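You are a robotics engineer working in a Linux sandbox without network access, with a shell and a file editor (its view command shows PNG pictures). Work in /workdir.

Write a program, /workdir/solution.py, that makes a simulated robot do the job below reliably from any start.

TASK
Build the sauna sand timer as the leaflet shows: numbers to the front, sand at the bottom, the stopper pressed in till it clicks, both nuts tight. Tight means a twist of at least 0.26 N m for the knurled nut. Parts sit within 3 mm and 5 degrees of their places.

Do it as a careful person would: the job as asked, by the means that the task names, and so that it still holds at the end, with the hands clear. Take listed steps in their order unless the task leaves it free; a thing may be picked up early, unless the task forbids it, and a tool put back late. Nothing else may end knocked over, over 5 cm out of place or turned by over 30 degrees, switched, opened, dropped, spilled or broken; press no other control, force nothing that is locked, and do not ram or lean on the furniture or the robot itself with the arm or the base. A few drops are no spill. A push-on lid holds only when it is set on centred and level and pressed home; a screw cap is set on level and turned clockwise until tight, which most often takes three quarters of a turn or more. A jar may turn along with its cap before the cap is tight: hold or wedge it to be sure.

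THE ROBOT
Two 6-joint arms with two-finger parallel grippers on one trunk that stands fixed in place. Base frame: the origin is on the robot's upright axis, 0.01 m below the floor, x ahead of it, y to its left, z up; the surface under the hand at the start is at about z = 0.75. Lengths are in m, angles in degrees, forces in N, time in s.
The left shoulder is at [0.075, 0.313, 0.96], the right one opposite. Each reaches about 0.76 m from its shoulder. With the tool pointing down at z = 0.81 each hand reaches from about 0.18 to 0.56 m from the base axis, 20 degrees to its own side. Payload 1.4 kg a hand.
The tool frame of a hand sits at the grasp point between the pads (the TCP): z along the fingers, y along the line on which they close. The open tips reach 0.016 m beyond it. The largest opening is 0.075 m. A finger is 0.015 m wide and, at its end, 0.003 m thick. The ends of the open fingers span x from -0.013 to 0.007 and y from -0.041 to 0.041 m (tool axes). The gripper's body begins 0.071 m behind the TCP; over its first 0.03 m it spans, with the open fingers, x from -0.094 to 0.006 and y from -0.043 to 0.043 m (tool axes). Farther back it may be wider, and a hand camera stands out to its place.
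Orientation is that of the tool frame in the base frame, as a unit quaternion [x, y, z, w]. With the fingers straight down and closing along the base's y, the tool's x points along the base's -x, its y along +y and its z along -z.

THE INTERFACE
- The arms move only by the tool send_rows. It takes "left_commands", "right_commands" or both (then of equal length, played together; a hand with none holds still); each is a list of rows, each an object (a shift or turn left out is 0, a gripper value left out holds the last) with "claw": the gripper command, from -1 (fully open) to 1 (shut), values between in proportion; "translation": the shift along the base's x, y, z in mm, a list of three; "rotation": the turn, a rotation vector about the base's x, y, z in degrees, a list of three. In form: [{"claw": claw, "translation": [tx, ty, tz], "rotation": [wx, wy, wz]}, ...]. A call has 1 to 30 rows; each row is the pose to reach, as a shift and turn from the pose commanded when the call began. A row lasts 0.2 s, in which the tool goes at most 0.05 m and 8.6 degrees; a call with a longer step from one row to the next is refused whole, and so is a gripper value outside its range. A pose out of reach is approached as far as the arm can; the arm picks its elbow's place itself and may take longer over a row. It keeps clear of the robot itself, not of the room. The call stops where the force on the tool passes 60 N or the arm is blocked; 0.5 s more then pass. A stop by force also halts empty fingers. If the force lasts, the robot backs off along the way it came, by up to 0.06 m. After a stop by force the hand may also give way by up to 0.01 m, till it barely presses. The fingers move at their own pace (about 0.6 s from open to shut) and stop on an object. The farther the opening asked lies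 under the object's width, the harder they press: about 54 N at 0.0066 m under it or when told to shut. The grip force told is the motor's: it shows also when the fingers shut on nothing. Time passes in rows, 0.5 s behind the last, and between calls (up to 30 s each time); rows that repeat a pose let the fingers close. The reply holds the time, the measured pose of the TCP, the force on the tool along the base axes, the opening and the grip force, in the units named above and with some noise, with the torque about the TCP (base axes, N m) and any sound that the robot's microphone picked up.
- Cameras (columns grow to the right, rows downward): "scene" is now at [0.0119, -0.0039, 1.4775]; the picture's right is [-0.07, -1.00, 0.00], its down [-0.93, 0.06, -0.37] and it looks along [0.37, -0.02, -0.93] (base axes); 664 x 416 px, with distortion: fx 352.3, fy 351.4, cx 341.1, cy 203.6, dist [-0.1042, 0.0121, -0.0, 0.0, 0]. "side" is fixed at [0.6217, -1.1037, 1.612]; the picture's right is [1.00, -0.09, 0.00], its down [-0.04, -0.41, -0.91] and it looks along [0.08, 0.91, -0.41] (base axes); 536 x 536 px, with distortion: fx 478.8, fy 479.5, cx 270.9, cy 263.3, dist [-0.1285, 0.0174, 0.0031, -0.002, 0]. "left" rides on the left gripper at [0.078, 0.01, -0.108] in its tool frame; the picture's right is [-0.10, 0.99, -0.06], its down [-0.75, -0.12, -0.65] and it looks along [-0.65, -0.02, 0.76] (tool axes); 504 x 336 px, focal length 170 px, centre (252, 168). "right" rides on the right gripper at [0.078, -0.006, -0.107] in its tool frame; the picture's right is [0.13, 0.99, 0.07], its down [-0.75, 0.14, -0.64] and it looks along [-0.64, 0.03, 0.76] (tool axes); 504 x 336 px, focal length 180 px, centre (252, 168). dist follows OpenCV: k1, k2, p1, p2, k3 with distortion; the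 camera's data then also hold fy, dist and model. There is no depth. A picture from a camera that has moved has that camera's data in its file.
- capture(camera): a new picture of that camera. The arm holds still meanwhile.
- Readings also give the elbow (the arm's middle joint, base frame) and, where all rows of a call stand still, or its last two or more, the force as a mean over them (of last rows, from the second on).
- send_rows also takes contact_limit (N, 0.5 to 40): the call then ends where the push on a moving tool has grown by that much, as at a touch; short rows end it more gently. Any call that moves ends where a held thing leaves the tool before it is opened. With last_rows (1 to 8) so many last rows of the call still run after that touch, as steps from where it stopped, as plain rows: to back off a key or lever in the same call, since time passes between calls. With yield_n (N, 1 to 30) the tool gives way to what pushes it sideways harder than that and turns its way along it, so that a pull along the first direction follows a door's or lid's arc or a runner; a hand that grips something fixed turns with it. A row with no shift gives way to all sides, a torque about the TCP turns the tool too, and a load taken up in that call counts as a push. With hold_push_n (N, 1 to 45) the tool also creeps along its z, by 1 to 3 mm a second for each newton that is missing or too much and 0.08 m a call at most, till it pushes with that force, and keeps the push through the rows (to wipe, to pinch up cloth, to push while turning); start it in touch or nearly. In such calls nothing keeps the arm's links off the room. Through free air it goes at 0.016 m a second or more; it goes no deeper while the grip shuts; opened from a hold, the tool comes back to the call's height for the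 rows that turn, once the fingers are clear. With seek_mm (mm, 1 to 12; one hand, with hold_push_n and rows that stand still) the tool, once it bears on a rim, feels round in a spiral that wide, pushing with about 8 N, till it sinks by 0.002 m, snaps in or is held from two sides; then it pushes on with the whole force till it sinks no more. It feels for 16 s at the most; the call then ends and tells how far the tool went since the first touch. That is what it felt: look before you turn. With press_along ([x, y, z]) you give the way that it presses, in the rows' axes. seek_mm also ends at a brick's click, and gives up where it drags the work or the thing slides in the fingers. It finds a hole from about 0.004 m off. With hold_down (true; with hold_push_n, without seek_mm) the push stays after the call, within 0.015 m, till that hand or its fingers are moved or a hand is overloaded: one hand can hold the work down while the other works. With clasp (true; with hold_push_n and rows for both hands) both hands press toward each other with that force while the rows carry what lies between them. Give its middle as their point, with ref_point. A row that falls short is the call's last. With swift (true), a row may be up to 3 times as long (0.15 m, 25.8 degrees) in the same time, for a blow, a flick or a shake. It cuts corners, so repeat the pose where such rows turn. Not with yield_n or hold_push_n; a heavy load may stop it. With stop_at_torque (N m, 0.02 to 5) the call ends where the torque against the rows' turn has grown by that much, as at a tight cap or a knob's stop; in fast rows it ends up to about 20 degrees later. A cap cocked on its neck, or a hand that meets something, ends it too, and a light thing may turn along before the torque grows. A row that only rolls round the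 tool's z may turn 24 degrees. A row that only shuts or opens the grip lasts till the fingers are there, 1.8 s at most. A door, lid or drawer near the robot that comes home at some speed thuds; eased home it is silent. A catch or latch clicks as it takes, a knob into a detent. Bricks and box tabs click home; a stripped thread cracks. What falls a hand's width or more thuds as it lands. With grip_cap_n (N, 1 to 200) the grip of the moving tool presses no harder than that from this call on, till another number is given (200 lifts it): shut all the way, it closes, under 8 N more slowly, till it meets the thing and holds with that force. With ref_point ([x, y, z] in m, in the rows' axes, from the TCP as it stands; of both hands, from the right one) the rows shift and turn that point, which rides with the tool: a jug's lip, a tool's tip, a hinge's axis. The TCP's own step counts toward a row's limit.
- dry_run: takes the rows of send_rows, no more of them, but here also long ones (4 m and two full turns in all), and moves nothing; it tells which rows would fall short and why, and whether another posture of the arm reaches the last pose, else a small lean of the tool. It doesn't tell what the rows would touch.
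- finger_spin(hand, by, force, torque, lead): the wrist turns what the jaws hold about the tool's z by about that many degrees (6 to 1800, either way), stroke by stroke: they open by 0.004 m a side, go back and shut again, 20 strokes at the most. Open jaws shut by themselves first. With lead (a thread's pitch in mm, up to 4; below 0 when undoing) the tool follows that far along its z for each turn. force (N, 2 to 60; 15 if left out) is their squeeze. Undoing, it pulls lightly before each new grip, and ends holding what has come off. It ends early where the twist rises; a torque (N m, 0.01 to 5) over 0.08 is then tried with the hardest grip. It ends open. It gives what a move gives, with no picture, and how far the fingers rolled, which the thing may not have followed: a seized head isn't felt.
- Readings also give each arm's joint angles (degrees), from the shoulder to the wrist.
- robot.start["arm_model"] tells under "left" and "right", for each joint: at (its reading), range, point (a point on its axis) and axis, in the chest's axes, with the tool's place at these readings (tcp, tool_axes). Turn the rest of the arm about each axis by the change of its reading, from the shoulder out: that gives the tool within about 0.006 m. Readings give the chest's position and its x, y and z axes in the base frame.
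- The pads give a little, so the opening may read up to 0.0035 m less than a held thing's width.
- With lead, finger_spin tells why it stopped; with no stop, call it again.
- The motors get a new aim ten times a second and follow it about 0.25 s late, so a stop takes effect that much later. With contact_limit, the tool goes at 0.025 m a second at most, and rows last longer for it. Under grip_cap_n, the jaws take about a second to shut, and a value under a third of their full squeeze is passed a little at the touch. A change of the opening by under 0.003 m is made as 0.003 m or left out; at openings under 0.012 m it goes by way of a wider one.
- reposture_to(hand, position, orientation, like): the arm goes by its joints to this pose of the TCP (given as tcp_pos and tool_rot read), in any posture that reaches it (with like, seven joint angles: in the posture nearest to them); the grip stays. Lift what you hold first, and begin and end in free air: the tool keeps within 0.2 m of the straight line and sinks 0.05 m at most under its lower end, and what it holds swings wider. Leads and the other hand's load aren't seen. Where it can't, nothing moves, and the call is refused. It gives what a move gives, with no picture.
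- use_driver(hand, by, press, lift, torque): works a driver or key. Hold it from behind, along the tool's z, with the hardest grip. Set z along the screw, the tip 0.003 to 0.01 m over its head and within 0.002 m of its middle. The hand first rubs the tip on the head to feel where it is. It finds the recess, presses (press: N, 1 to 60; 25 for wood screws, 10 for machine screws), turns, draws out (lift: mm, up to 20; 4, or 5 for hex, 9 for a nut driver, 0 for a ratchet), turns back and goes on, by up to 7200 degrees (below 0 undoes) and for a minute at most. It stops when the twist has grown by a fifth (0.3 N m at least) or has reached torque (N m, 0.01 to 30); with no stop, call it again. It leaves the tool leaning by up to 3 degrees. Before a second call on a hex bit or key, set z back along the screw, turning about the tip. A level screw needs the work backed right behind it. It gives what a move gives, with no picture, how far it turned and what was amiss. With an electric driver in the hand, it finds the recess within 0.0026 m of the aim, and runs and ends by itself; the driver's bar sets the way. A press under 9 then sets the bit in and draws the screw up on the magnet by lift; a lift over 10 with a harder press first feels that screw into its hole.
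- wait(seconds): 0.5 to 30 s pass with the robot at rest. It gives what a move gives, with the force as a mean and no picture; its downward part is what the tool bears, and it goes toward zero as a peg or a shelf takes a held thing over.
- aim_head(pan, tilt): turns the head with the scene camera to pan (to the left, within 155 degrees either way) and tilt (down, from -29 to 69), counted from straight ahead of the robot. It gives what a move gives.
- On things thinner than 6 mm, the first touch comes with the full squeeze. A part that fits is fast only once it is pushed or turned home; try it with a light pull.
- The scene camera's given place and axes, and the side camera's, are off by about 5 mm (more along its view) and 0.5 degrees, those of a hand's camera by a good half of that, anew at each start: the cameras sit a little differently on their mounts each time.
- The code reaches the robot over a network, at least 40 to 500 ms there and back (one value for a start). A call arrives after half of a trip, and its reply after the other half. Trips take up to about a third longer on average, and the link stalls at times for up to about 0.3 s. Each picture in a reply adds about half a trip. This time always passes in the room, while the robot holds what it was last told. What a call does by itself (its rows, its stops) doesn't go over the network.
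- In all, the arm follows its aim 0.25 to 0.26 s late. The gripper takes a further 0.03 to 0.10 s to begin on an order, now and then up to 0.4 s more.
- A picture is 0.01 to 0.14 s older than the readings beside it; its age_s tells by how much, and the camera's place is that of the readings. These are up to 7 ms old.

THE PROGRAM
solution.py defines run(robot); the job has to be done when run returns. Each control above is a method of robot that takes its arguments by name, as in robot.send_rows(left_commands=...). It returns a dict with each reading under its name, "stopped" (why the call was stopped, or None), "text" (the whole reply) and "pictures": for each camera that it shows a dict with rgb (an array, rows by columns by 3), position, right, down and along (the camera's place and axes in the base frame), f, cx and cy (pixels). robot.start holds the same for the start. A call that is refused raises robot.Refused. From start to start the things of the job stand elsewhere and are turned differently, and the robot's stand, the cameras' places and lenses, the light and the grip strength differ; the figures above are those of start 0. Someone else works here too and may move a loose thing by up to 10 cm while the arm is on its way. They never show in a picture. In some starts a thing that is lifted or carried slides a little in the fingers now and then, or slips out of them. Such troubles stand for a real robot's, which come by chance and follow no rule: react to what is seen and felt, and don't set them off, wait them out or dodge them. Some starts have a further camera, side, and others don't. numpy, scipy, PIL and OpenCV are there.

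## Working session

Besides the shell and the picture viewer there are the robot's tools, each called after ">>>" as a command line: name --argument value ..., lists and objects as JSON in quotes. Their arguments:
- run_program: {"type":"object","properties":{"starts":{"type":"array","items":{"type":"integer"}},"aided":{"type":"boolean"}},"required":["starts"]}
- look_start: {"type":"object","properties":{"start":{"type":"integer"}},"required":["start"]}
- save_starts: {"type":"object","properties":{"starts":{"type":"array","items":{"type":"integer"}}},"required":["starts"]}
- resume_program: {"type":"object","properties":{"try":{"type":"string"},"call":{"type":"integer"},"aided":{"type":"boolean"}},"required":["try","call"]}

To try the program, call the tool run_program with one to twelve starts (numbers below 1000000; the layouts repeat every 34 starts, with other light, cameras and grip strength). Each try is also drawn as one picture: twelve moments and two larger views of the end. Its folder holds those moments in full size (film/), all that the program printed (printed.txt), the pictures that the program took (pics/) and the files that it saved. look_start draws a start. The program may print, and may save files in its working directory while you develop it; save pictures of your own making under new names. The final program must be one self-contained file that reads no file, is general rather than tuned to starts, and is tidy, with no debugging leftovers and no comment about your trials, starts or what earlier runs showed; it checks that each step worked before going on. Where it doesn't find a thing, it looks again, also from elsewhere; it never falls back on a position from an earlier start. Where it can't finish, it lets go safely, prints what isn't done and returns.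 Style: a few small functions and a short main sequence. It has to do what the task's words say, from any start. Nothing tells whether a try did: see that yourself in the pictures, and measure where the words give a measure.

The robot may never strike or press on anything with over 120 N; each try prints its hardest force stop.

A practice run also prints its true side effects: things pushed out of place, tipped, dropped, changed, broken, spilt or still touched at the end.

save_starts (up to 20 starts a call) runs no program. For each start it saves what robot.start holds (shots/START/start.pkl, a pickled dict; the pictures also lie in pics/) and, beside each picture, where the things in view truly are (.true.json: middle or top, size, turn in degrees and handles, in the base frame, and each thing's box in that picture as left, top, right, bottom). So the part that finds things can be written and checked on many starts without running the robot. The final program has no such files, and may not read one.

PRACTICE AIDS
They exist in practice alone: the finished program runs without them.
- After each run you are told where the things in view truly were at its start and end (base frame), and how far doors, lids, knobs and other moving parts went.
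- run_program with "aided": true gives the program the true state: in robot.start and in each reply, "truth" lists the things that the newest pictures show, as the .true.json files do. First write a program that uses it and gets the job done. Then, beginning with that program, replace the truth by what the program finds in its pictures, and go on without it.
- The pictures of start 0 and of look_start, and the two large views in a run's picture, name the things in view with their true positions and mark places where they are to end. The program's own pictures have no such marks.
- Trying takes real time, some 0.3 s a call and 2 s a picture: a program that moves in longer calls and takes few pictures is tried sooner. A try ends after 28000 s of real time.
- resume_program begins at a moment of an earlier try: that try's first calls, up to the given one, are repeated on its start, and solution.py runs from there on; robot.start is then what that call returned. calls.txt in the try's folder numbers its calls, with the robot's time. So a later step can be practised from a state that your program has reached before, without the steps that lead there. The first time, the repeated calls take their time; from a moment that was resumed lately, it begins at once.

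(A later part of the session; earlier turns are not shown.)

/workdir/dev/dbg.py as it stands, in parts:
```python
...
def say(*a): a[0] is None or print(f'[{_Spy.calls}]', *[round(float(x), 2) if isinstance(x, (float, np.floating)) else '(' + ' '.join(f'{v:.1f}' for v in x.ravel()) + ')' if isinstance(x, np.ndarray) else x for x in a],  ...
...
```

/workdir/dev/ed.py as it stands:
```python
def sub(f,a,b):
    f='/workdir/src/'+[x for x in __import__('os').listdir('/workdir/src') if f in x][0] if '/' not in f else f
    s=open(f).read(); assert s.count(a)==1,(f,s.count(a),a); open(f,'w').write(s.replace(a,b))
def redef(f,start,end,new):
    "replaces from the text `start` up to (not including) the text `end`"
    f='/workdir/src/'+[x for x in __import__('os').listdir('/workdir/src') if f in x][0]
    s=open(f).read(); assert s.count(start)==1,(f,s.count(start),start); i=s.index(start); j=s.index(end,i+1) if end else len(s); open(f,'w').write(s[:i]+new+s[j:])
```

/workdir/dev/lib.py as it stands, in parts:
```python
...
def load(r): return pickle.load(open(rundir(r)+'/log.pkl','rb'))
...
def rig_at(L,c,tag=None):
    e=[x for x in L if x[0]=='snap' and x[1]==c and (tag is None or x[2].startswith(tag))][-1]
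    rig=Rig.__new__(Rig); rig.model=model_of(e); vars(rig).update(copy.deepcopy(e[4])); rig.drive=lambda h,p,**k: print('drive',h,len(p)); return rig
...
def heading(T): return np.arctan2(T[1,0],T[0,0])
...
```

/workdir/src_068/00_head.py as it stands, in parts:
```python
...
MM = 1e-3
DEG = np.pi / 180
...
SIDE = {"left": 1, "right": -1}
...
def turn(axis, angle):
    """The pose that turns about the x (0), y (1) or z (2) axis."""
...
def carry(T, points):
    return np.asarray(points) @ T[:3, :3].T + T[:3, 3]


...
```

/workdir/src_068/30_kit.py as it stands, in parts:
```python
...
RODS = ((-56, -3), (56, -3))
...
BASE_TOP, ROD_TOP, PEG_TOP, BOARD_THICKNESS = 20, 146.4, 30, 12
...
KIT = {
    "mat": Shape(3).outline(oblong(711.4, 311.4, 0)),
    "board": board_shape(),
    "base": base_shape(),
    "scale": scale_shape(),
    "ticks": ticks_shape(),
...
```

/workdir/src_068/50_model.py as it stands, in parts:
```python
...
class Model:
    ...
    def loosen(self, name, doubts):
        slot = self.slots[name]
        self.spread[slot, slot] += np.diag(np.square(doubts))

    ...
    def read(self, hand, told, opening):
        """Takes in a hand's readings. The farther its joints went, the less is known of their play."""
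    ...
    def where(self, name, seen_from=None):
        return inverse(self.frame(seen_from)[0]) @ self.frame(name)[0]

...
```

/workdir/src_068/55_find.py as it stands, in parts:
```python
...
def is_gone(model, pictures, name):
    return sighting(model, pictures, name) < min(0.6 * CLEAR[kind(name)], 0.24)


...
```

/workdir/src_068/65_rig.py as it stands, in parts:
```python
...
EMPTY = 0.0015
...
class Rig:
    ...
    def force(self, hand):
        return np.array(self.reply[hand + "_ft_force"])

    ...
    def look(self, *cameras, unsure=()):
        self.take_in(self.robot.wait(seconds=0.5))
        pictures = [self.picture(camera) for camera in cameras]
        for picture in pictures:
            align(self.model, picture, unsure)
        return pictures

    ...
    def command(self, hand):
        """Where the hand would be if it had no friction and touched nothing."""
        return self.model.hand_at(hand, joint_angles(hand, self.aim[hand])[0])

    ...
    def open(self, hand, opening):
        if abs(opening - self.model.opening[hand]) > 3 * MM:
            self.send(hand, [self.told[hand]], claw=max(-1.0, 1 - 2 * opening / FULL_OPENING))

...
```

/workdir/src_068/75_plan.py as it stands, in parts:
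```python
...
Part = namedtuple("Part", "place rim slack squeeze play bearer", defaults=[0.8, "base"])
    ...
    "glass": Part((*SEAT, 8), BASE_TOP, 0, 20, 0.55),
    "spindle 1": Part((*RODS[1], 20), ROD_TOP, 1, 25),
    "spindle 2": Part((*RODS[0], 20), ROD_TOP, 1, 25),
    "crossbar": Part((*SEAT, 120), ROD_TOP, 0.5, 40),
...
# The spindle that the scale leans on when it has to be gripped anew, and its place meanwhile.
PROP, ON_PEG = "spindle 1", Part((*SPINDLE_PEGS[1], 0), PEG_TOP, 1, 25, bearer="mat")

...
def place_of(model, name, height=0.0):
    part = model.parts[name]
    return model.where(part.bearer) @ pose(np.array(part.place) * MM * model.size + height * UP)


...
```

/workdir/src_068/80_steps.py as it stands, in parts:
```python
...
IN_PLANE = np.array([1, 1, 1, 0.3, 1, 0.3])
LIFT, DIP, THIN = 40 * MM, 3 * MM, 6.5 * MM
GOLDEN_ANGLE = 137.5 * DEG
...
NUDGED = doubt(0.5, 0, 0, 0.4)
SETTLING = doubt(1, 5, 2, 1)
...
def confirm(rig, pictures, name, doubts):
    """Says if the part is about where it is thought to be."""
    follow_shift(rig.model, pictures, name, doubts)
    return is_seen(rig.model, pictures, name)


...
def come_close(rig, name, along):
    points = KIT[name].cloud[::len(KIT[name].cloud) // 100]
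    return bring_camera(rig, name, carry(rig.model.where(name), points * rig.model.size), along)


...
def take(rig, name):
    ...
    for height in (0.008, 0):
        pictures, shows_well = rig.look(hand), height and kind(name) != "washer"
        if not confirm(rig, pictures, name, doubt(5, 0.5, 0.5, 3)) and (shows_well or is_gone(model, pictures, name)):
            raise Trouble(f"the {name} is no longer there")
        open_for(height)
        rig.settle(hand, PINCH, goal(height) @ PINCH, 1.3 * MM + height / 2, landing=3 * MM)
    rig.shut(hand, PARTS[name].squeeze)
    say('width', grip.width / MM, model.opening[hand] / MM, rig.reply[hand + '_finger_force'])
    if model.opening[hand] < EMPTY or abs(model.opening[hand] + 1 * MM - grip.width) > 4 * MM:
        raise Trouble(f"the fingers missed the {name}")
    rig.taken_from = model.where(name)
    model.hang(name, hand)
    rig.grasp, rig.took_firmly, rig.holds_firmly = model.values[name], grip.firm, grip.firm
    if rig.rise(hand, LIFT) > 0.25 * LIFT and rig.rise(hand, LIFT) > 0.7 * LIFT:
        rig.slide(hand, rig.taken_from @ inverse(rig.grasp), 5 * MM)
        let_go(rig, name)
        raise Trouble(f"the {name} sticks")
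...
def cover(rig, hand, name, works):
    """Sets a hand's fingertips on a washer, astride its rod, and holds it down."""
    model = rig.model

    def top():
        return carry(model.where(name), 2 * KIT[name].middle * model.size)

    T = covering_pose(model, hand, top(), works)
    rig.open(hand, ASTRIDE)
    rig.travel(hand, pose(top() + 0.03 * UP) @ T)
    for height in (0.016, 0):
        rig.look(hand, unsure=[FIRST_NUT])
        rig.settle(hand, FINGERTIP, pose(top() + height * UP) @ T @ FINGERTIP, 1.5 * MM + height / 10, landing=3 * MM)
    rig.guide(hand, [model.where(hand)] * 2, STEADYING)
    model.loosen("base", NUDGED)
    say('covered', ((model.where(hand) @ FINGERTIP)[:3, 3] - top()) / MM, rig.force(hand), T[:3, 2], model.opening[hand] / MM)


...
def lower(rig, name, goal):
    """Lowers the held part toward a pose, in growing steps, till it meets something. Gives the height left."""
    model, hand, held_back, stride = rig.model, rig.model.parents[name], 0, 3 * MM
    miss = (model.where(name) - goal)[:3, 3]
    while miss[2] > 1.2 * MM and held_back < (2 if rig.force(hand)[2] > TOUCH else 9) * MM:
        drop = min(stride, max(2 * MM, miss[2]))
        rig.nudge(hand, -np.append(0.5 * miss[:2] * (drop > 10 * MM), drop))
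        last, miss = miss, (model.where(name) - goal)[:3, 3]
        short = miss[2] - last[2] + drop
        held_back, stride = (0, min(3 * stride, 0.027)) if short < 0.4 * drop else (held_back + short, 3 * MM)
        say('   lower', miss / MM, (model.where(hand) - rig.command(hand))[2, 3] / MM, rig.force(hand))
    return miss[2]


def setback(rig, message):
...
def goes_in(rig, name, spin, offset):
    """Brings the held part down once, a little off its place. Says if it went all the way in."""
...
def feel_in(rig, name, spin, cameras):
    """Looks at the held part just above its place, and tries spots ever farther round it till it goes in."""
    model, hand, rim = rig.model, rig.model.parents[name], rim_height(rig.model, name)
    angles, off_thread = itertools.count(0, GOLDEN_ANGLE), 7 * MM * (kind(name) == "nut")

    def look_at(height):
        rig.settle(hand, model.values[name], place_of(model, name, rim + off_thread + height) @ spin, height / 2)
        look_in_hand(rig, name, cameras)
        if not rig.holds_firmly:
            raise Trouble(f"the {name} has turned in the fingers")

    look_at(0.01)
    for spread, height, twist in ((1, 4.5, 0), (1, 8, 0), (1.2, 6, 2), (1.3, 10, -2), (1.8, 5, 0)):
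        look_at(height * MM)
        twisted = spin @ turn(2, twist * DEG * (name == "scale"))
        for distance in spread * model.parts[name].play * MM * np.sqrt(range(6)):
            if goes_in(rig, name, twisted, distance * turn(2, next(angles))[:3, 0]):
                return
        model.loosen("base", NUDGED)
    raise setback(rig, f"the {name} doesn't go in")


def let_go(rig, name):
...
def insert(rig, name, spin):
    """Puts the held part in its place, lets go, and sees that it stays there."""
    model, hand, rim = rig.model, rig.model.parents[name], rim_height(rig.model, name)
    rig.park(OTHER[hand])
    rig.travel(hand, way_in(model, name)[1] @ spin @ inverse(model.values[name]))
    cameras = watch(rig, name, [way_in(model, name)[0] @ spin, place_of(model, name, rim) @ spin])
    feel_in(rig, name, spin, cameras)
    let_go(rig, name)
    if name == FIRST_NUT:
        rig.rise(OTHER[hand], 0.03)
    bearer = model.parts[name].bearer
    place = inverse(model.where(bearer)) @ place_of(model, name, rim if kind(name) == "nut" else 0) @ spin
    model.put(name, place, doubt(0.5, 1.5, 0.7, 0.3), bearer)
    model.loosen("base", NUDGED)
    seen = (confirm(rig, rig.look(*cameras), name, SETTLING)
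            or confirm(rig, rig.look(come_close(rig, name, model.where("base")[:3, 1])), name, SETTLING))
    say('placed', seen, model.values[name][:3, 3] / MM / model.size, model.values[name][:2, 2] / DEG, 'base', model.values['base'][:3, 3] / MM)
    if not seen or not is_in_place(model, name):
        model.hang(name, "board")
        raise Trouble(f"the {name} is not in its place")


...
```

View /workdir/pics/b.png

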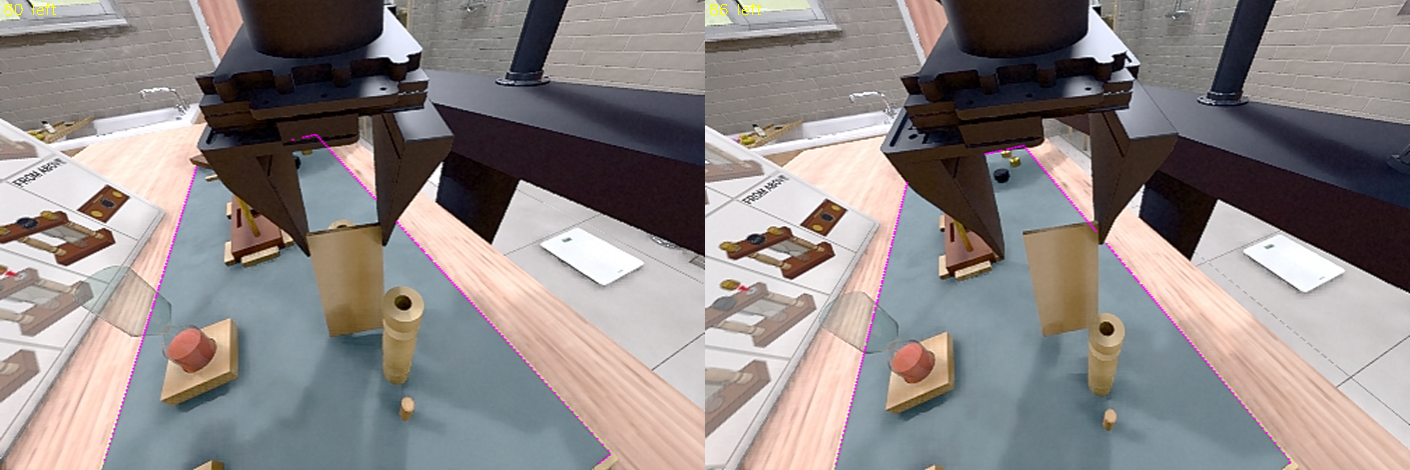

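```bash
cd /workdir/dev; export OMP_NUM_THREADS=1 OPENBLAS_NUM_THREADS=1; cat > /tmp/e.py <<'E'
from ed import *
sub('steps','''    if model.opening[hand] < EMPTY or abs(model.opening[hand] + 1 * MM - grip.width) > 4 * MM:''','''    may_swing = name == "crossbar" and not grip.firm
    if not max(EMPTY, grip.width - (11 if may_swing else 5) * MM) < model.opening[hand] < grip.width + 3 * MM:''')
sub('plan','''    "spindle 1": Part((*RODS[1], 20), ROD_TOP, 1, 25),
    "spindle 2": Part((*RODS[0], 20), ROD_TOP, 1, 25),''','''    "spindle 1": Part((*RODS[1], 20), ROD_TOP, 1, 45),
    "spindle 2": Part((*RODS[0], 20), ROD_TOP, 1, 45),''')
sub('plan','PEG_TOP, 1, 25, bearer','PEG_TOP, 1, 45, bearer')
sub('steps','''        say('   lower', miss / MM, (model.where(hand) - rig.command(hand))[2, 3] / MM, rig.force(hand))
''','''        say('   lower', miss / MM, (model.where(hand) - rig.command(hand))[2, 3] / MM, rig.force(hand))
        if held_back and np.linalg.norm((miss - last)[:2]) > SKID:
            break
''')
sub('steps','LIFT, DIP, THIN = 40 * MM, 3 * MM, 6.5 * MM','LIFT, DIP, THIN, SKID = 40 * MM, 3 * MM, 6.5 * MM, 1.7 * MM')
redef('steps','''    look_at(0.01)
''','''        model.loosen("base", NUDGED)
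    raise setback''','''    look_at(0.01)
    for spread, height, twist in ((1, 4.5, 0), (1, 8, 0), (1.2, 6, 2), (1.3, 10, -2), (1.8, 5, 0)):
        twisted, skid = spin @ turn(2, twist * DEG * (name == "scale")), np.inf
        for distance in spread * model.parts[name].play * MM * np.sqrt(range(6)):
            if skid > SKID:
                look_at(height * MM)
            offset = distance * turn(2, next(angles))[:3, 0]
            if goes_in(rig, name, twisted, offset):
                return
            skid = np.linalg.norm((model.where(name) - place_of(model, name))[:2, 3] - offset[:2])
''')
sub('steps','''    """Looks at the held part just above its place, and tries spots ever farther round it till it goes in."""''','''    """Looks at the held part just above its place, and tries spots ever farther round it till it goes in.

    When the hand skids, the part may swing in the fingers, so it is looked at again.
    """''')
sub('steps','''    seen = (confirm(rig, rig.look(*cameras), name, SETTLING)
            or confirm(rig, rig.look(come_close(rig, name, model.where("base")[:3, 1])), name, SETTLING))
''','''    pictures, aslant = rig.look(*cameras), model.where("base")[:3, :2] @ (-SIDE[hand], 1)
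    seen = (confirm(rig, pictures, name, SETTLING) and not any(is_gone(model, [one], name) for one in pictures)
            or confirm(rig, rig.look(come_close(rig, name, aslant)), name, SETTLING))
''')
E
PYTHONPATH=. python /tmp/e.py; cd ../runs; grep -l "scale doesn't go in\|scale jams" 06[3478]*/printed.txt | cut -d/ -f1 | tr '\n' ' '; awk '/> insert scale/{f=1} f{print} /! insert scale/{exit}' 067_start244/log.txt | grep "tap\|held\|view\|SHIFT" | cut -c1-100 | awk 'NR<12 || /held/'; grep "grip scale" 067_start244/log.txt 067_start240/log.txt | cut -c1-80
```

```text
063_start204 063_start212 064_start234 067_start240 067_start244 [114] view 3.12
[120] held (-1.2 0.1 1.1) (-2.0 -0.7 -0.4) at (-0.4 -2.5 18.9)
[124] held (-1.1 0.1 1.0) (-2.0 -0.3 -0.4) at (-0.3 0.3 16.5)
[125] tap (0.0 0.0 0.0) (1.1 0.8 2.7) (0.3 -0.0 0.1) (0.4 0.2 -0.3)
[127] tap (-0.4 0.4 0.0) (1.3 1.4 2.6) (0.3 -0.1 -0.0) (-0.5 -1.1 1.9)
[129] tap (0.1 -0.8 0.0) (1.4 0.2 2.5) (0.3 -0.1 0.2) (-0.2 -1.0 1.8)
[131] tap (0.6 0.8 0.0) (1.6 0.6 2.4) (-0.1 0.0 0.0) (-1.2 -1.9 2.5)
[132] tap (-1.1 -0.2 0.0) (1.4 1.2 3.2) (0.5 -0.5 -0.1) (-0.2 -0.5 0.3)
[134] tap (1.0 -0.7 0.0) (1.9 -0.2 2.8) (0.2 0.1 -0.1) (-0.5 -0.6 1.3)
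[139] held (-1.2 0.1 1.3) (-2.2 -0.7 -0.5) at (-0.3 -1.8 16.9)
[140] tap (-0.0 0.0 0.0) (1.2 1.4 3.2) (0.2 -0.4 -0.1) (-0.6 -0.4 0.4)
[157] held (-1.1 0.1 0.8) (-2.9 -0.3 -0.7) at (-0.5 -0.7 16.2)
[178] held (-0.5 -0.1 -1.3) (-1.8 1.2 -0.4) at (-0.5 -2.1 21.5)
[198] held (-0.5 -0.1 -1.3) (-2.8 1.0 -0.8) at (-1.4 -0.9 15.9)
067_start244/log.txt:[59] grip scale left 0.29 0.0 46.31 58.0
067_start244/log.txt:[96] grip scale right 0.82 0.82 46.34 18.0
067_start240/log.txt:[23] grip scale left 0.87 0.87 48.63 82.0
067_start240/log.txt:[175] grip scale left 0.78 0.78 48.85 26.0
```

```bash
cd /workdir/dev; export OMP_NUM_THREADS=1 OPENBLAS_NUM_THREADS=1; cat > t_sc.py <<'E'
# at the first tap of each insertion of the scale: what the model had wrong, and how many taps it took
from lib import *
np.set_printoptions(precision=1,suppress=True)
for r in sorted(glob.glob(f'/workdir/runs/{sys.argv[1]}_*')):
    r=r.split('/')[-1]; L=load(r); txt=open(f'/workdir/runs/{r}/log.txt').read()
    for part in txt.split('> insert scale')[1:]:
        part=re.split(r'! insert|placed',part)[0]; taps=[int(c) for c in re.findall(r'\[(\d+)\] tap',part)]
        if not taps: continue
        c=taps[0]-1; m=rig_at(L,c,'send').model; h=m.parents['scale']
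        tr={t['name']:t for e in L if e[0]=='call' and c-8<e[1]<=c for t in e[4].get('truth') or []}
        if 'timer base' not in tr: tr['timer base']=next((t for e in L if e[0]=='call' for t in e[4].get('truth') or [] if t['name']=='timer base'),None)
        s,b=tr['minute scale'],tr['timer base']; B=m.where('base'); T=m.where('scale','base')
        true=(np.array(s['centre'])-b['centre'])@B[:3,:3]; mod=carry(T,KIT['scale'].middle*m.size)
        print(r[1:3],r[9:],c,f"taps {len(taps)} st {part.count('STUCK')}",h[0],'f' if m.opening[h]<.01 else 'e',round(np.degrees(np.arcsin(-m.where(h)[2,2]))),'err',((true-mod)/MM)[:2],'yaw',(s['yaw']-b['yaw']+90)%180-90,'%.1f'%(heading(T)/DEG),'tilt',s['tilt'],'%.1f'%(np.arccos(T[2,2])/DEG))
E
python t_sc.py '06[478]'
```

```text
64 204 50 taps 1 st 0 l f 57 err [ 0.2 -0.2] yaw 0.0 -0.1 tilt 1 0.2
64 212 49 taps 1 st 0 l f 66 err [-0.9  0.1] yaw 1.0 0.1 tilt 0 0.9
64 227 120 taps 1 st 0 r e 21 err [ 1.1 -4.4] yaw -1.0 -0.5 tilt 2 1.4
64 228 49 taps 21 st 1 l f 74 err [1.2 0.5] yaw 0.0 -0.2 tilt 0 7.5
64 229 126 taps 1 st 0 r e 28 err [-0.1 -0.8] yaw 0.0 0.0 tilt 0 0.2
64 230 50 taps 6 st 0 l f 66 err [0.6 0.4] yaw 0.0 -0.2 tilt 1 0.6
64 231 135 taps 5 st 0 r e 24 err [ 0.7 -0.6] yaw 1.0 0.7 tilt 1 0.3
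64 233 48 taps 1 st 0 l e 67 err [-0.5  0.6] yaw 0.0 -0.1 tilt 1 0.2
64 234 50 taps 30 st 6 l f 66 err [ 0.2 -1. ] yaw 0.0 0.2 tilt 0 0.6
64 234 174 taps 1 st 0 l f 67 err [ 1.1 -0. ] yaw 0.0 -0.1 tilt 0 1.2
64 235 125 taps 1 st 0 r e 19 err [-0.4 -0.9] yaw -1.0 0.1 tilt 1 0.2
64 236 121 taps 7 st 0 r e 27 err [-0.3  0.5] yaw -1.0 -0.6 tilt 1 1.8
64 237 49 taps 1 st 0 l f 66 err [-0.8 -0.2] yaw 0.0 -0.3 tilt 1 0.1
67 212 50 taps 1 st 0 l f 67 err [0.1 0.4] yaw 0.0 -0.2 tilt 1 0.6
67 228 51 taps 1 st 0 l f 67 err [1.2 0.3] yaw 0.0 -0.2 tilt 1 0.4
67 229 126 taps 1 st 0 r e 27 err [ 0.5 -1.2] yaw 0.0 0.2 tilt 0 0.1
67 230 50 taps 1 st 0 l f 67 err [-1.3  0.3] yaw 0.0 0.4 tilt 1 0.1
67 235 128 taps 7 st 0 r e 19 err [ 0.5 -1.7] yaw -2.0 -0.5 tilt 0 0.3
67 238 49 taps 1 st 0 l f 67 err [0.2 0.3] yaw 0.0 0.1 tilt 1 1.2
67 239 122 taps 1 st 0 r e 21 err [-0.  -0.4] yaw -1.0 -1.1 tilt 1 1.1
67 240 48 taps 1 st 8 l e 82 err [-0.1 -1.6] yaw 5.0 3.3 tilt 0 1.1
67 240 100 taps 3 st 8 l e 80 err [-1.  -0.8] yaw 0.0 0.2 tilt 2 0.4
67 240 201 taps 1 st 0 l e 26 err [-0.4 -2.1] yaw -1.0 0.1 tilt 0 0.4
67 241 117 taps 1 st 0 l e 60 err [-0.4  0.4] yaw 0.0 0.3 tilt 1 0.3
67 242 120 taps 6 st 0 r e 13 err [-0.6 -1.1] yaw -1.0 0.0 tilt 1 0.5
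67 243 122 taps 1 st 0 r e 27 err [ 0.6 -0.7] yaw 0.0 -0.0 tilt 0 0.8
67 244 124 taps 30 st 0 r e 18 err [-0.6 -1.6] yaw -2.0 0.2 tilt 0 0.2
67 244 226 taps 1 st 0 r e 16 err [ 0.8 -0.6] yaw -1.0 -0.4 tilt 0 0.3
68 245 123 taps 1 st 0 r e 19 err [0.4 0. ] yaw -1.0 -0.2 tilt 0 0.6
68 246 48 taps 2 st 0 l f 66 err [0.1 0.7] yaw 1.0 0.1 tilt 0 0.5
68 247 145 taps 1 st 0 r e 18 err [ 0.4 -0.7] yaw 0.0 0.6 tilt 2 2.0
68 248 183 taps 7 st 0 r e 25 err [ 0.7 -2.5] yaw 2.0 -1.0 tilt 1 0.6
68 249 48 taps 1 st 0 l f 67 err [ 0.3 -0.1] yaw 0.0 -0.2 tilt 1 0.6
68 250 123 taps 1 st 0 r e 26 err [-0.2 -1.5] yaw 1.0 0.0 tilt 1 0.2
68 251 50 taps 1 st 0 l f 65 err [-0.2 -0.2] yaw -1.0 -0.1 tilt 1 1.2
68 252 129 taps 1 st 0 r e 18 err [ 0.5 -0.3] yaw 1.0 -0.3 tilt 0 0.5
68 253 48 taps 1 st 0 l f 65 err [-0.6  0.1] yaw 0.0 -0.3 tilt 1 0.8
68 254 128 taps 1 st 0 r e 27 err [-0.6 -2.2] yaw 0.0 0.1 tilt 0 0.2
68 255 119 taps 1 st 0 r e 35 err [ 0.2 -2.2] yaw 0.0 -0.0 tilt 1 0.3
```

```bash
cd /workdir; ls; wc -l src/*.py; cat dev/build.py; ls runs | tail -5
```

```text
dev
old
pics
runs
shots
solution.py
src
src_045
src_054
src_055
src_057
src_059
src_062
src_064
src_067
src_068
start0
summ.py
summ2.py
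   101 src/00_head.py
    50 src/10_arm.py
   112 src/20_shape.py
   112 src/30_kit.py
    89 src/40_picture.py
   323 src/50_model.py
   221 src/55_find.py
   135 src/60_room.py
   195 src/65_rig.py
    56 src/70_survey.py
   315 src/75_plan.py
   412 src/80_steps.py
   128 src/85_finish.py
    88 src/87_scale.py
    72 src/90_run.py
  2409 total
# build.py [final] | [extra.py] [resume RUN CALL [RUN CALL ...]]
import sys,glob,pickle,zlib,base64,re
a=sys.argv[1:]; s=''.join(open(f).read() for f in sorted(glob.glob('/workdir/src/*.py')))
if 'final' in a:
    s=re.sub(r'^ *say\(.*\n','',s,flags=re.M).rstrip()+'\n'
else:
    for f in a:
        if f.endswith('.py'): s+='\n'+open(f).read()
    st={}
    if 'resume' in a:
      r=a[a.index('resume')+1:]
      for run,c in zip(r[::2],r[1::2]):
        L=pickle.load(open(f'/workdir/runs/{run}/log.pkl','rb'))
        e=[x for x in L if x[0]=='snap' and x[1]==int(c) and x[2] not in('send','pic')] or [x for x in L if x[0]=='snap' and x[1]==int(c)]
        clock=[x[4]['clock'] for x in L if x[0]=='call' and x[1]<=int(c) and 'clock' in x[4]][-1]
        st[clock]=base64.b64encode(zlib.compress(pickle.dumps((e[-1][1],e[-1][3],e[-1][4])))).decode(); print('state',e[-1][2],clock); del L
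    s+=f'\n_STATE={st!r}\n_TRACE="survey mount take insert press tighten search_for read_scale confirm set_down locate back_off straighten rock_back prod_scale come_close".split()\n'+open('/workdir/dev/dbg.py').read()
open('/workdir/solution.py','w').write(s); compile(s,'s','exec')
068_start255
a_1
a_28
b_1
b_28
```

```bash
cd /workdir; cat src/80_steps.py
```

```text
# ---------------------------------------------------------------- taking parts

SLIPS = [np.array([slide * MM, 0.5 * MM, slide * MM, 3 * DEG, 8 * DEG, 2 * DEG]) for slide in (4, 12)]
SKEW = doubt(0, 0, 0, 4)
GRASP_DOUBT = np.array([1 * MM, 0.7 * MM, 1 * MM, 0.7 * DEG, 1.0 * DEG, 0.7 * DEG])
IN_PLANE = np.array([1, 1, 1, 0.3, 1, 0.3])
LIFT, DIP, THIN, SKID = 40 * MM, 3 * MM, 6.5 * MM, 1.7 * MM
GOLDEN_ANGLE = 137.5 * DEG
STEADYING, PULL = 3.0, 3.7
NUDGED = doubt(0.5, 0, 0, 0.4)
SETTLING = doubt(1, 5, 2, 1)
REGIONS = np.array([(x, y, 0) for x in (-0.52, -0.26, 0, 0.26, 0.52) for y in (-0.11, 0.09)])


def follow_shift(model, pictures, name, doubts):
    """Follows a part that shows clearly better a little off where it is thought to be. Says if it did."""
    trial = refit(model, pictures, name, doubts)
    before, after = (edge_lengths(m, pictures, name)[0] for m in (model, trial))
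    say('sight', name, sighting(model, pictures, name), sighting(trial, pictures, name), before, after)
    distance = np.linalg.norm(carry(trial.values[name] - model.values[name], KIT[name].middle))
    shifted = after > 1.15 * before + 1 + distance / (5 * MM) and is_seen(trial, pictures, name)
    if shifted:
        say('SHIFTED', name, (trial.values[name] - model.values[name])[:3, 3] / MM, turn_between(model.values[name], trial.values[name]) / DEG)
        model.adopt(trial)
    return shifted


def confirm(rig, pictures, name, doubts):
    """Says if the part is about where it is thought to be."""
    follow_shift(rig.model, pictures, name, doubts)
    return is_seen(rig.model, pictures, name)


def on_mat(model, name):
    """The point of the board under a part."""
    return model.where(name, "board")[:3, 3] * (1, 1, 0)


def bring_camera(rig, name, targets, along):
    """Brings a hand's camera to where it sees some points at a part along a line. Gives that hand."""
    score, T, hand = max(((*view_pose(rig.model, hand, name, targets, along), hand) for hand in HANDS), key=score_of)
    if not score:
        raise Trouble("no camera gets close enough")
    rig.travel(hand, T)
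    return hand


def come_close(rig, name, along):
    points = KIT[name].cloud[::len(KIT[name].cloud) // 100]
    return bring_camera(rig, name, carry(rig.model.where(name), points * rig.model.size), along)


def hiding_places(model, name):
    """Where a lost part may have come to rest: points over the board, each with its range, the likeliest first."""
    last, tops = model.where(name, "board")[:3, 3], {"base": BASE_TOP}
    if model.parents["crossbar"] == "base":
        tops["crossbar"] = 14
    places = [(near, 0.18) for near in (on_mat(model, name), *REGIONS)]
    if kind(name) in ("stopper", "washer", "nut"):
        places += [(carry(model.where(other, "board"), UP * top * MM * model.size), 0.07) for other, top in tops.items()]
    return sorted(places, key=lambda place: np.linalg.norm((place[0] - last) * (1, 1, 0.6)))


def search_for(rig, name, overview):
    """Looks for a part from either side, where it was last and then all over, till it shows clearly."""
    model, finds = rig.model, []
    for near, within in hiding_places(model, name):
        pictures, targets = [overview], carry(model.where("board"), near + grid(0.081, 0.081, 0.04))
        for side in (1, -1):
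            with contextlib.suppress(Trouble):
                pictures += rig.look(bring_camera(rig, name, targets, np.array((0.6, side, -1.3))), unsure=[name])
                pictures[-1].over_board = inverse(model.where("board")) @ model.camera_frame(pictures[-1])[0]
            rig.park(*HANDS)
        if locate(model, pictures, name, near, within):
            finds.append((sighting(model, pictures, name), model.values[name]))
            if finds[-1][0] > CLEAR[kind(name)] + 0.17:
                return
    if not finds:
        raise Trouble(f"the {name} is nowhere to be seen")
    model.put(name, max(finds, key=score_of)[1], doubt(2, 2, 2, 2), "board")


def take_stock(rig, wanted):
    """Looks over the mat with the hands out of the way, and searches for loose parts that have left their spots."""
    model = rig.model
    rig.park(*HANDS)
    pictures = rig.look("scene")
    for name in PARTS:
        if name == wanted and (rig.after_mishap or is_gone(model, pictures, name)):
            search_for(rig, name, *pictures)
        elif model.parents[name] == "board" and is_gone(model, pictures, name):
            say('missing', name, sighting(model, pictures, name))
            locate(model, pictures, name, on_mat(model, name), 0.12)
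    rig.after_mishap = False


def read_scale(rig):
    """Looks at a face of the scale from close by, to tell its front from its back and its top from its foot."""
    model = rig.model
    pictures = rig.look(come_close(rig, "scale", model.where("scale")[:3, 1]))
    if not confirm(rig, pictures, "scale", doubt(5, 0.5, 2, 8)):
        model.hang("scale", "board")
        raise Trouble("the scale is no longer there")
    say('marks', [len(o.uv) for o in model.outlines(pictures, ["ticks"])], len(model.ticks(pictures)))
    for clear, axis in itertools.product((0.4, 0.13), (1, 2, 1, 2)):
        if model.ticks(pictures, clear=clear):
            return
        model.turn_round("scale", axis)
    if model.outlines(pictures, ["ticks"]):
        model.turn_round("scale", 2)


def squared_up(held, opening):
    """A thin wall, if it is pinched aslant, swings square with the pads as far as they close on it."""
    slant = Rotation.align_vectors([(0, 1, 0)], [held[:3, 1] * np.sign(held[1, 1])])[0].as_rotvec()
    swing = max(0.0, np.linalg.norm(slant) - np.interp(opening, (THIN, 13.3 * MM), (0, 38 * DEG)))
    return PINCH @ from_step(np.append(np.zeros(3), unit(slant) * swing)) @ inverse(PINCH) @ held


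def look_in_hand(rig, name, cameras):
    """Sees how the held part lies in the fingers. Like pictures must not add up, so each look starts afresh.

    A scale that is pinched by its faces can shift only between the pads, and that hand's camera sees it edge on.
    """
    model, hand = rig.model, rig.model.parents[name]
    pictures = rig.look(*cameras, unsure=[name])
    if model.opening[hand] < EMPTY:
        raise Trouble(f"the {name} has slipped out")
    by_faces = name == "scale" and model.opening[hand] < THIN
    freedom, telling = (IN_PLANE, pictures[1:]) if by_faces else (1, pictures)
    if by_faces or name == "crossbar":
        rig.grasp, model.values[name] = (squared_up(T, model.opening[hand]) for T in (rig.grasp, model.values[name]))
    step = np.zeros(len(model.spread))
    step[model.slots[name]] = to_step(inverse(rig.grasp) @ model.values[name])
    model.put(name, rig.grasp, SKEW * bool(name == "scale" and not by_faces and model.ticks(pictures[:1])), hand)
    model.unsettle(name, GRASP_DOUBT * freedom)
    model.fit(pictures, [name], step=step)
    say('held', (model.values[name] - rig.grasp)[:3, 3] / MM, turn_between(rig.grasp, model.values[name]) / DEG, 'at', (inverse(place_of(model, name)) @ model.where(name))[:3, 3] / MM)
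    if any([follow_shift(model, telling, name, doubts * freedom ** 2) for doubts in SLIPS]):
        rig.grasp = model.values[name]
    elif is_gone(model, pictures, name):
        rig.holds_firmly = False


def clear_height(model, hand, T):
    """How far above T even shut fingers would be well clear of everything."""
    room, tips = Room(model, hand, ignore=HANDS), carry(T, FINGER_CLOUD)
    return next((h for h in np.arange(0.02, 0.12, 0.005) if room.tree.query(tips + h * UP)[0].min() > 0.018), 0.12)


def take(rig, name):
    """Picks a part up, with a look at it before the fingers close and another once it is lifted."""
    model, grip = rig.model, choose_grip(rig.model, name)
    hand = grip.hand

    def goal(height):
        return lifted(model.where(name) @ grip.pose, height)

    def open_for(height):
        rig.open(hand, Room(model, hand).best_opening(goal(height), grip.width)[1])

    rig.park(OTHER[hand])
    open_for(0.008)
    rig.travel(hand, goal(clear_height(model, hand, goal(0))))
    for height in (0.008, 0):
        pictures, shows_well = rig.look(hand), height and kind(name) != "washer"
        if not confirm(rig, pictures, name, doubt(5, 0.5, 0.5, 3)) and (shows_well or is_gone(model, pictures, name)):
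            raise Trouble(f"the {name} is no longer there")
        open_for(height)
        rig.settle(hand, PINCH, goal(height) @ PINCH, 1.3 * MM + height / 2, landing=3 * MM)
    rig.shut(hand, PARTS[name].squeeze)
    say('width', grip.width / MM, model.opening[hand] / MM, rig.reply[hand + '_finger_force'])
    may_swing = name == "crossbar" and not grip.firm
    if not max(EMPTY, grip.width - (11 if may_swing else 5) * MM) < model.opening[hand] < grip.width + 3 * MM:
        raise Trouble(f"the fingers missed the {name}")
    rig.taken_from = model.where(name)
    model.hang(name, hand)
    rig.grasp, rig.took_firmly, rig.holds_firmly = model.values[name], grip.firm, grip.firm
    if rig.rise(hand, LIFT) > 0.25 * LIFT and rig.rise(hand, LIFT) > 0.7 * LIFT:
        rig.slide(hand, rig.taken_from @ inverse(rig.grasp), 5 * MM)
        let_go(rig, name)
        raise Trouble(f"the {name} sticks")
    say('lifted', (model.where(name) - rig.taken_from)[:3, 3] / MM, turn_between(rig.taken_from, model.where(name)) / DEG, rig.force(hand))
    look_in_hand(rig, name, [hand])


# ---------------------------------------------------------------- putting parts down

def cover(rig, hand, name, works):
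    """Sets a hand's fingertips on a washer, astride its rod, and holds it down."""
    model = rig.model

    def top():
        return carry(model.where(name), 2 * KIT[name].middle * model.size)

    T = covering_pose(model, hand, top(), works)
    rig.open(hand, ASTRIDE)
    rig.travel(hand, pose(top() + 0.03 * UP) @ T)
    for height in (0.016, 0):
        rig.look(hand, unsure=[FIRST_NUT])
        rig.settle(hand, FINGERTIP, pose(top() + height * UP) @ T @ FINGERTIP, 1.5 * MM + height / 10, landing=3 * MM)
    rig.guide(hand, [model.where(hand)] * 2, STEADYING)
    model.loosen("base", NUDGED)
    say('covered', ((model.where(hand) @ FINGERTIP)[:3, 3] - top()) / MM, rig.force(hand), T[:3, 2], model.opening[hand] / MM)


def watch(rig, name, poses):
    """Brings the free hand's camera beside the held part's poses, if it can. Gives the cameras to look with."""
    model, hand = rig.model, rig.model.parents[name]
    works = [at @ inverse(model.values[name]) for at in poses]
    if name == FIRST_NUT:
        with contextlib.suppress(Trouble):
            cover(rig, OTHER[hand], FAR_WASHER, works)
            return [hand, OTHER[hand]]
    targets = carry(poses[-1], np.vstack([circle(12, z, sides=6) for z in (-8, 2, 8)]) * MM)
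    along = np.cross(UP, (poses[-1] - works[-1] @ model.values[hand + " lens"])[:3, 3])
    score, T = view_pose(model, OTHER[hand], name, targets, along, works)
    say('view', score)
    if score:
        with contextlib.suppress(Trouble):
            rig.travel(OTHER[hand], T)
            return [hand, OTHER[hand]]
    rig.park(OTHER[hand])
    return [hand]


def lower(rig, name, goal):
    """Lowers the held part toward a pose, in growing steps, till it meets something. Gives the height left."""
    model, hand, held_back, stride = rig.model, rig.model.parents[name], 0, 3 * MM
    miss = (model.where(name) - goal)[:3, 3]
    while miss[2] > 1.2 * MM and held_back < (2 if rig.force(hand)[2] > TOUCH else 9) * MM:
        drop = min(stride, max(2 * MM, miss[2]))
        rig.nudge(hand, -np.append(0.5 * miss[:2] * (drop > 10 * MM), drop))
        last, miss = miss, (model.where(name) - goal)[:3, 3]
        short = miss[2] - last[2] + drop
        held_back, stride = (0, min(3 * stride, 0.027)) if short < 0.4 * drop else (held_back + short, 3 * MM)
        say('   lower', miss / MM, (model.where(hand) - rig.command(hand))[2, 3] / MM, rig.force(hand))
        if held_back and np.linalg.norm((miss - last)[:2]) > SKID:
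            break
    return miss[2]


def setback(rig, message):
    """The trouble of a part that won't go in. The same grip gets a second try, but no third."""
    rig.holds_firmly = not rig.after_mishap
    return Trouble(message)


def slides_home(rig, name, spin):
    """Lowers the held part, and eases it aside where it catches deep inside. Says if it got to its place."""
    model, hand, slack = rig.model, rig.model.parents[name], PARTS[name].slack * MM
    goal, depth = place_of(model, name, slack) @ spin, rim_height(model, name) - slack
    for angle in np.arange(8) * GOLDEN_ANGLE:
        left = lower(rig, name, goal)
        if left < 2 * MM or left > depth - 7 * MM:
            return left < 2 * MM
        say('STUCK', left / MM, rig.force(hand))
        aside = pose(4 * MM * turn(2, angle)[:3, 0])
        rig.slide(hand, aside @ lifted(goal, left + SAG) @ inverse(model.values[name]), 4 * MM)
    rig.slide(hand, lifted(goal, depth + 2 * SAG) @ inverse(model.values[name]), 5 * MM)
    raise setback(rig, f"the {name} jams")


def start_thread(rig, name):
    """Turns the held nut a little on its rod. Says if it then holds against a light pull."""
    model, hand = rig.model, rig.model.parents[name]
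    start, foot = model.where(hand), model.where(name)[:3, 3]
    turns = (swung(start, foot, FIRST_TURN * share) for share in eased(14))
    rig.guide(hand, [start, *itertools.takewhile(lambda T: ease(model, hand, T) > 0, turns)], STEADYING)
    rest = model.where(hand)
    say('turned', (inverse(place_of(model, name)) @ model.where(name))[:3, 3] / MM, rig.force(hand))
    for pull in np.arange(3, 8):
        rig.guide(hand, [rest] * 2, -pull)
        say('pull', pull, (model.where(hand) - rest)[:3, 3] / MM, rig.force(hand))
        if rig.force(hand)[2] < -PULL:
            break
        if (model.where(hand) - rest)[2, 3] > 0.004:
            return False
    rig.guide(hand, [rest] * 2, 0)
    return True


def goes_in(rig, name, spin, offset):
    """Brings the held part down once, a little off its place. Says if it went all the way in."""
    model, hand, rim = rig.model, rig.model.parents[name], rim_height(rig.model, name)
    dip = 1.5 * MM if kind(name) == "nut" else DIP
    aim = pose(offset) @ place_of(model, name, rim - dip) @ spin
    rig.hop(hand, aim @ inverse(model.values[name]))
    say('tap', offset / MM, (model.where(name) - aim)[:3, 3] / MM + offset / MM, turn_between(aim, model.where(name)) / DEG, rig.force(hand))
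    short = (model.where(name) - aim)[2, 3]
    if kind(name) == "nut":
        return (short < 4.5 * MM or rig.force(hand)[2] > TOUCH) and start_thread(rig, name)
    rests_on_rim = short > 0.65 * DIP and rig.force(hand)[2] > TOUCH
    return not rests_on_rim and slides_home(rig, name, spin)


def feel_in(rig, name, spin, cameras):
    """Looks at the held part just above its place, and tries spots ever farther round it till it goes in.

    When the hand skids, the part may swing in the fingers, so it is looked at again.
    """
    model, hand, rim = rig.model, rig.model.parents[name], rim_height(rig.model, name)
    angles, off_thread = itertools.count(0, GOLDEN_ANGLE), 7 * MM * (kind(name) == "nut")

    def look_at(height):
        rig.settle(hand, model.values[name], place_of(model, name, rim + off_thread + height) @ spin, height / 2)
        look_in_hand(rig, name, cameras)
        if not rig.holds_firmly:
            raise Trouble(f"the {name} has turned in the fingers")

    look_at(0.01)
    for spread, height, twist in ((1, 4.5, 0), (1, 8, 0), (1.2, 6, 2), (1.3, 10, -2), (1.8, 5, 0)):
        twisted, skid = spin @ turn(2, twist * DEG * (name == "scale")), np.inf
        for distance in spread * model.parts[name].play * MM * np.sqrt(range(6)):
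            if skid > SKID:
                look_at(height * MM)
            offset = distance * turn(2, next(angles))[:3, 0]
            if goes_in(rig, name, twisted, offset):
                return
            skid = np.linalg.norm((model.where(name) - place_of(model, name))[:2, 3] - offset[:2])
        model.loosen("base", NUDGED)
    raise setback(rig, f"the {name} doesn't go in")


def let_go(rig, name):
    model, hand = rig.model, rig.model.parents[name]
    model.hang(name, "board")
    room, width = Room(model, hand), model.opening[hand]
    rig.open(hand, room.best_opening(model.where(hand), width)[1])
    rig.rise(hand, clear_height(model, hand, model.where(hand)))


def set_down(rig, name, landing=7 * MM):
    """Leaves the held part on the mat, or on what it meets up to `landing` above it."""
    model, hand, at = rig.model, rig.model.parents[name], choose_stopover(rig.model, name, rig.taken_from)
    spot = inverse(model.where("board")) @ at
    say('spot', spot[:3, 3] / MM, np.arctan2(spot[1, 0], spot[0, 0]) / DEG, spot[:3, 2])
    rig.park(OTHER[hand])
    rig.travel(hand, lifted(at, 0.03) @ inverse(model.values[name]))
    room, T, opening = Room(model, hand), at @ inverse(model.values[name]), model.opening[hand] + SWEEP
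    short = MM * sum(room.gap(lifted(T, height), opening) < 0 for height in np.arange(0, CANT_DROP, MM))
    for height in (0.01, 0):
        look_in_hand(rig, name, [hand, "scene"])
        rig.settle(hand, model.values[name], lifted(model.where("board") @ spot, short + height),
                   2 * MM + height / 4, landing)
    let_go(rig, name)
    model.put(name, spot, np.zeros(6), "board")
    model.unsettle(name, resting_doubt(name))
    if not confirm(rig, rig.look(hand), name, doubt(4, 0.2, 0.2, 4)):
        raise Trouble(f"the {name} did not stay standing")
    say('rests', model.values[name][:3, 3] / MM, model.values[name][:2, 2] / DEG)


def insert(rig, name, spin):
    """Puts the held part in its place, lets go, and sees that it stays there."""
    model, hand, rim = rig.model, rig.model.parents[name], rim_height(rig.model, name)
    rig.park(OTHER[hand])
    rig.travel(hand, way_in(model, name)[1] @ spin @ inverse(model.values[name]))
    cameras = watch(rig, name, [way_in(model, name)[0] @ spin, place_of(model, name, rim) @ spin])
    feel_in(rig, name, spin, cameras)
    let_go(rig, name)
    if name == FIRST_NUT:
        rig.rise(OTHER[hand], 0.03)
    bearer = model.parts[name].bearer
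    place = inverse(model.where(bearer)) @ place_of(model, name, rim if kind(name) == "nut" else 0) @ spin
    model.put(name, place, doubt(0.5, 1.5, 0.7, 0.3), bearer)
    model.loosen("base", NUDGED)
    pictures, aslant = rig.look(*cameras), model.where("base")[:3, :2] @ (-SIDE[hand], 1)
    seen = (confirm(rig, pictures, name, SETTLING) and not any(is_gone(model, [one], name) for one in pictures)
            or confirm(rig, rig.look(come_close(rig, name, aslant)), name, SETTLING))
    say('placed', seen, model.values[name][:3, 3] / MM / model.size, model.values[name][:2, 2] / DEG, 'base', model.values['base'][:3, 3] / MM)
    if not seen or not is_in_place(model, name):
        model.hang(name, "board")
        raise Trouble(f"the {name} is not in its place")


def put_up_prop(rig):
    """Puts a spindle on its peg, if the scale will need something firm to lean on."""
    model = rig.model
    if is_pegged(model) or direct_grip(model, "scale").score >= GOOD_ENOUGH:
        return
    model.parts[PROP] = ON_PEG
    if direct_grip(model, PROP).score > 0.1:
        fit(rig, PROP, None)
        model.hang(PROP, "board")
    model.parts[PROP] = PARTS[PROP]


def mount(rig, name):
    """Puts a part in its place, by way of the mat if one grip won't do."""
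    model, bearer = rig.model, rig.model.parts[name].bearer
    for _ in range(5):
        if model.parents[name] == "board":
            take_stock(rig, name)
            if name == "scale":
                read_scale(rig)
        if model.parents[name] == bearer or model.parents[name] == "board" and is_in_place(model, name):
            return model.hang(name, bearer)
        if model.parents[name] == "board":
            if name == "scale":
                put_up_prop(rig)
            take(rig, name)
        score, spin = best_spin(model, name, way_in(model, name))
        say('spin', score)
        if score > 0.05 and rig.holds_firmly:
            return insert(rig, name, spin)
        # If it can't be set down either, this grip gets another try.
        rig.holds_firmly = rig.took_firmly
        set_down(rig, name)
    raise Trouble(f"no grip brings the {name} to its place")
```

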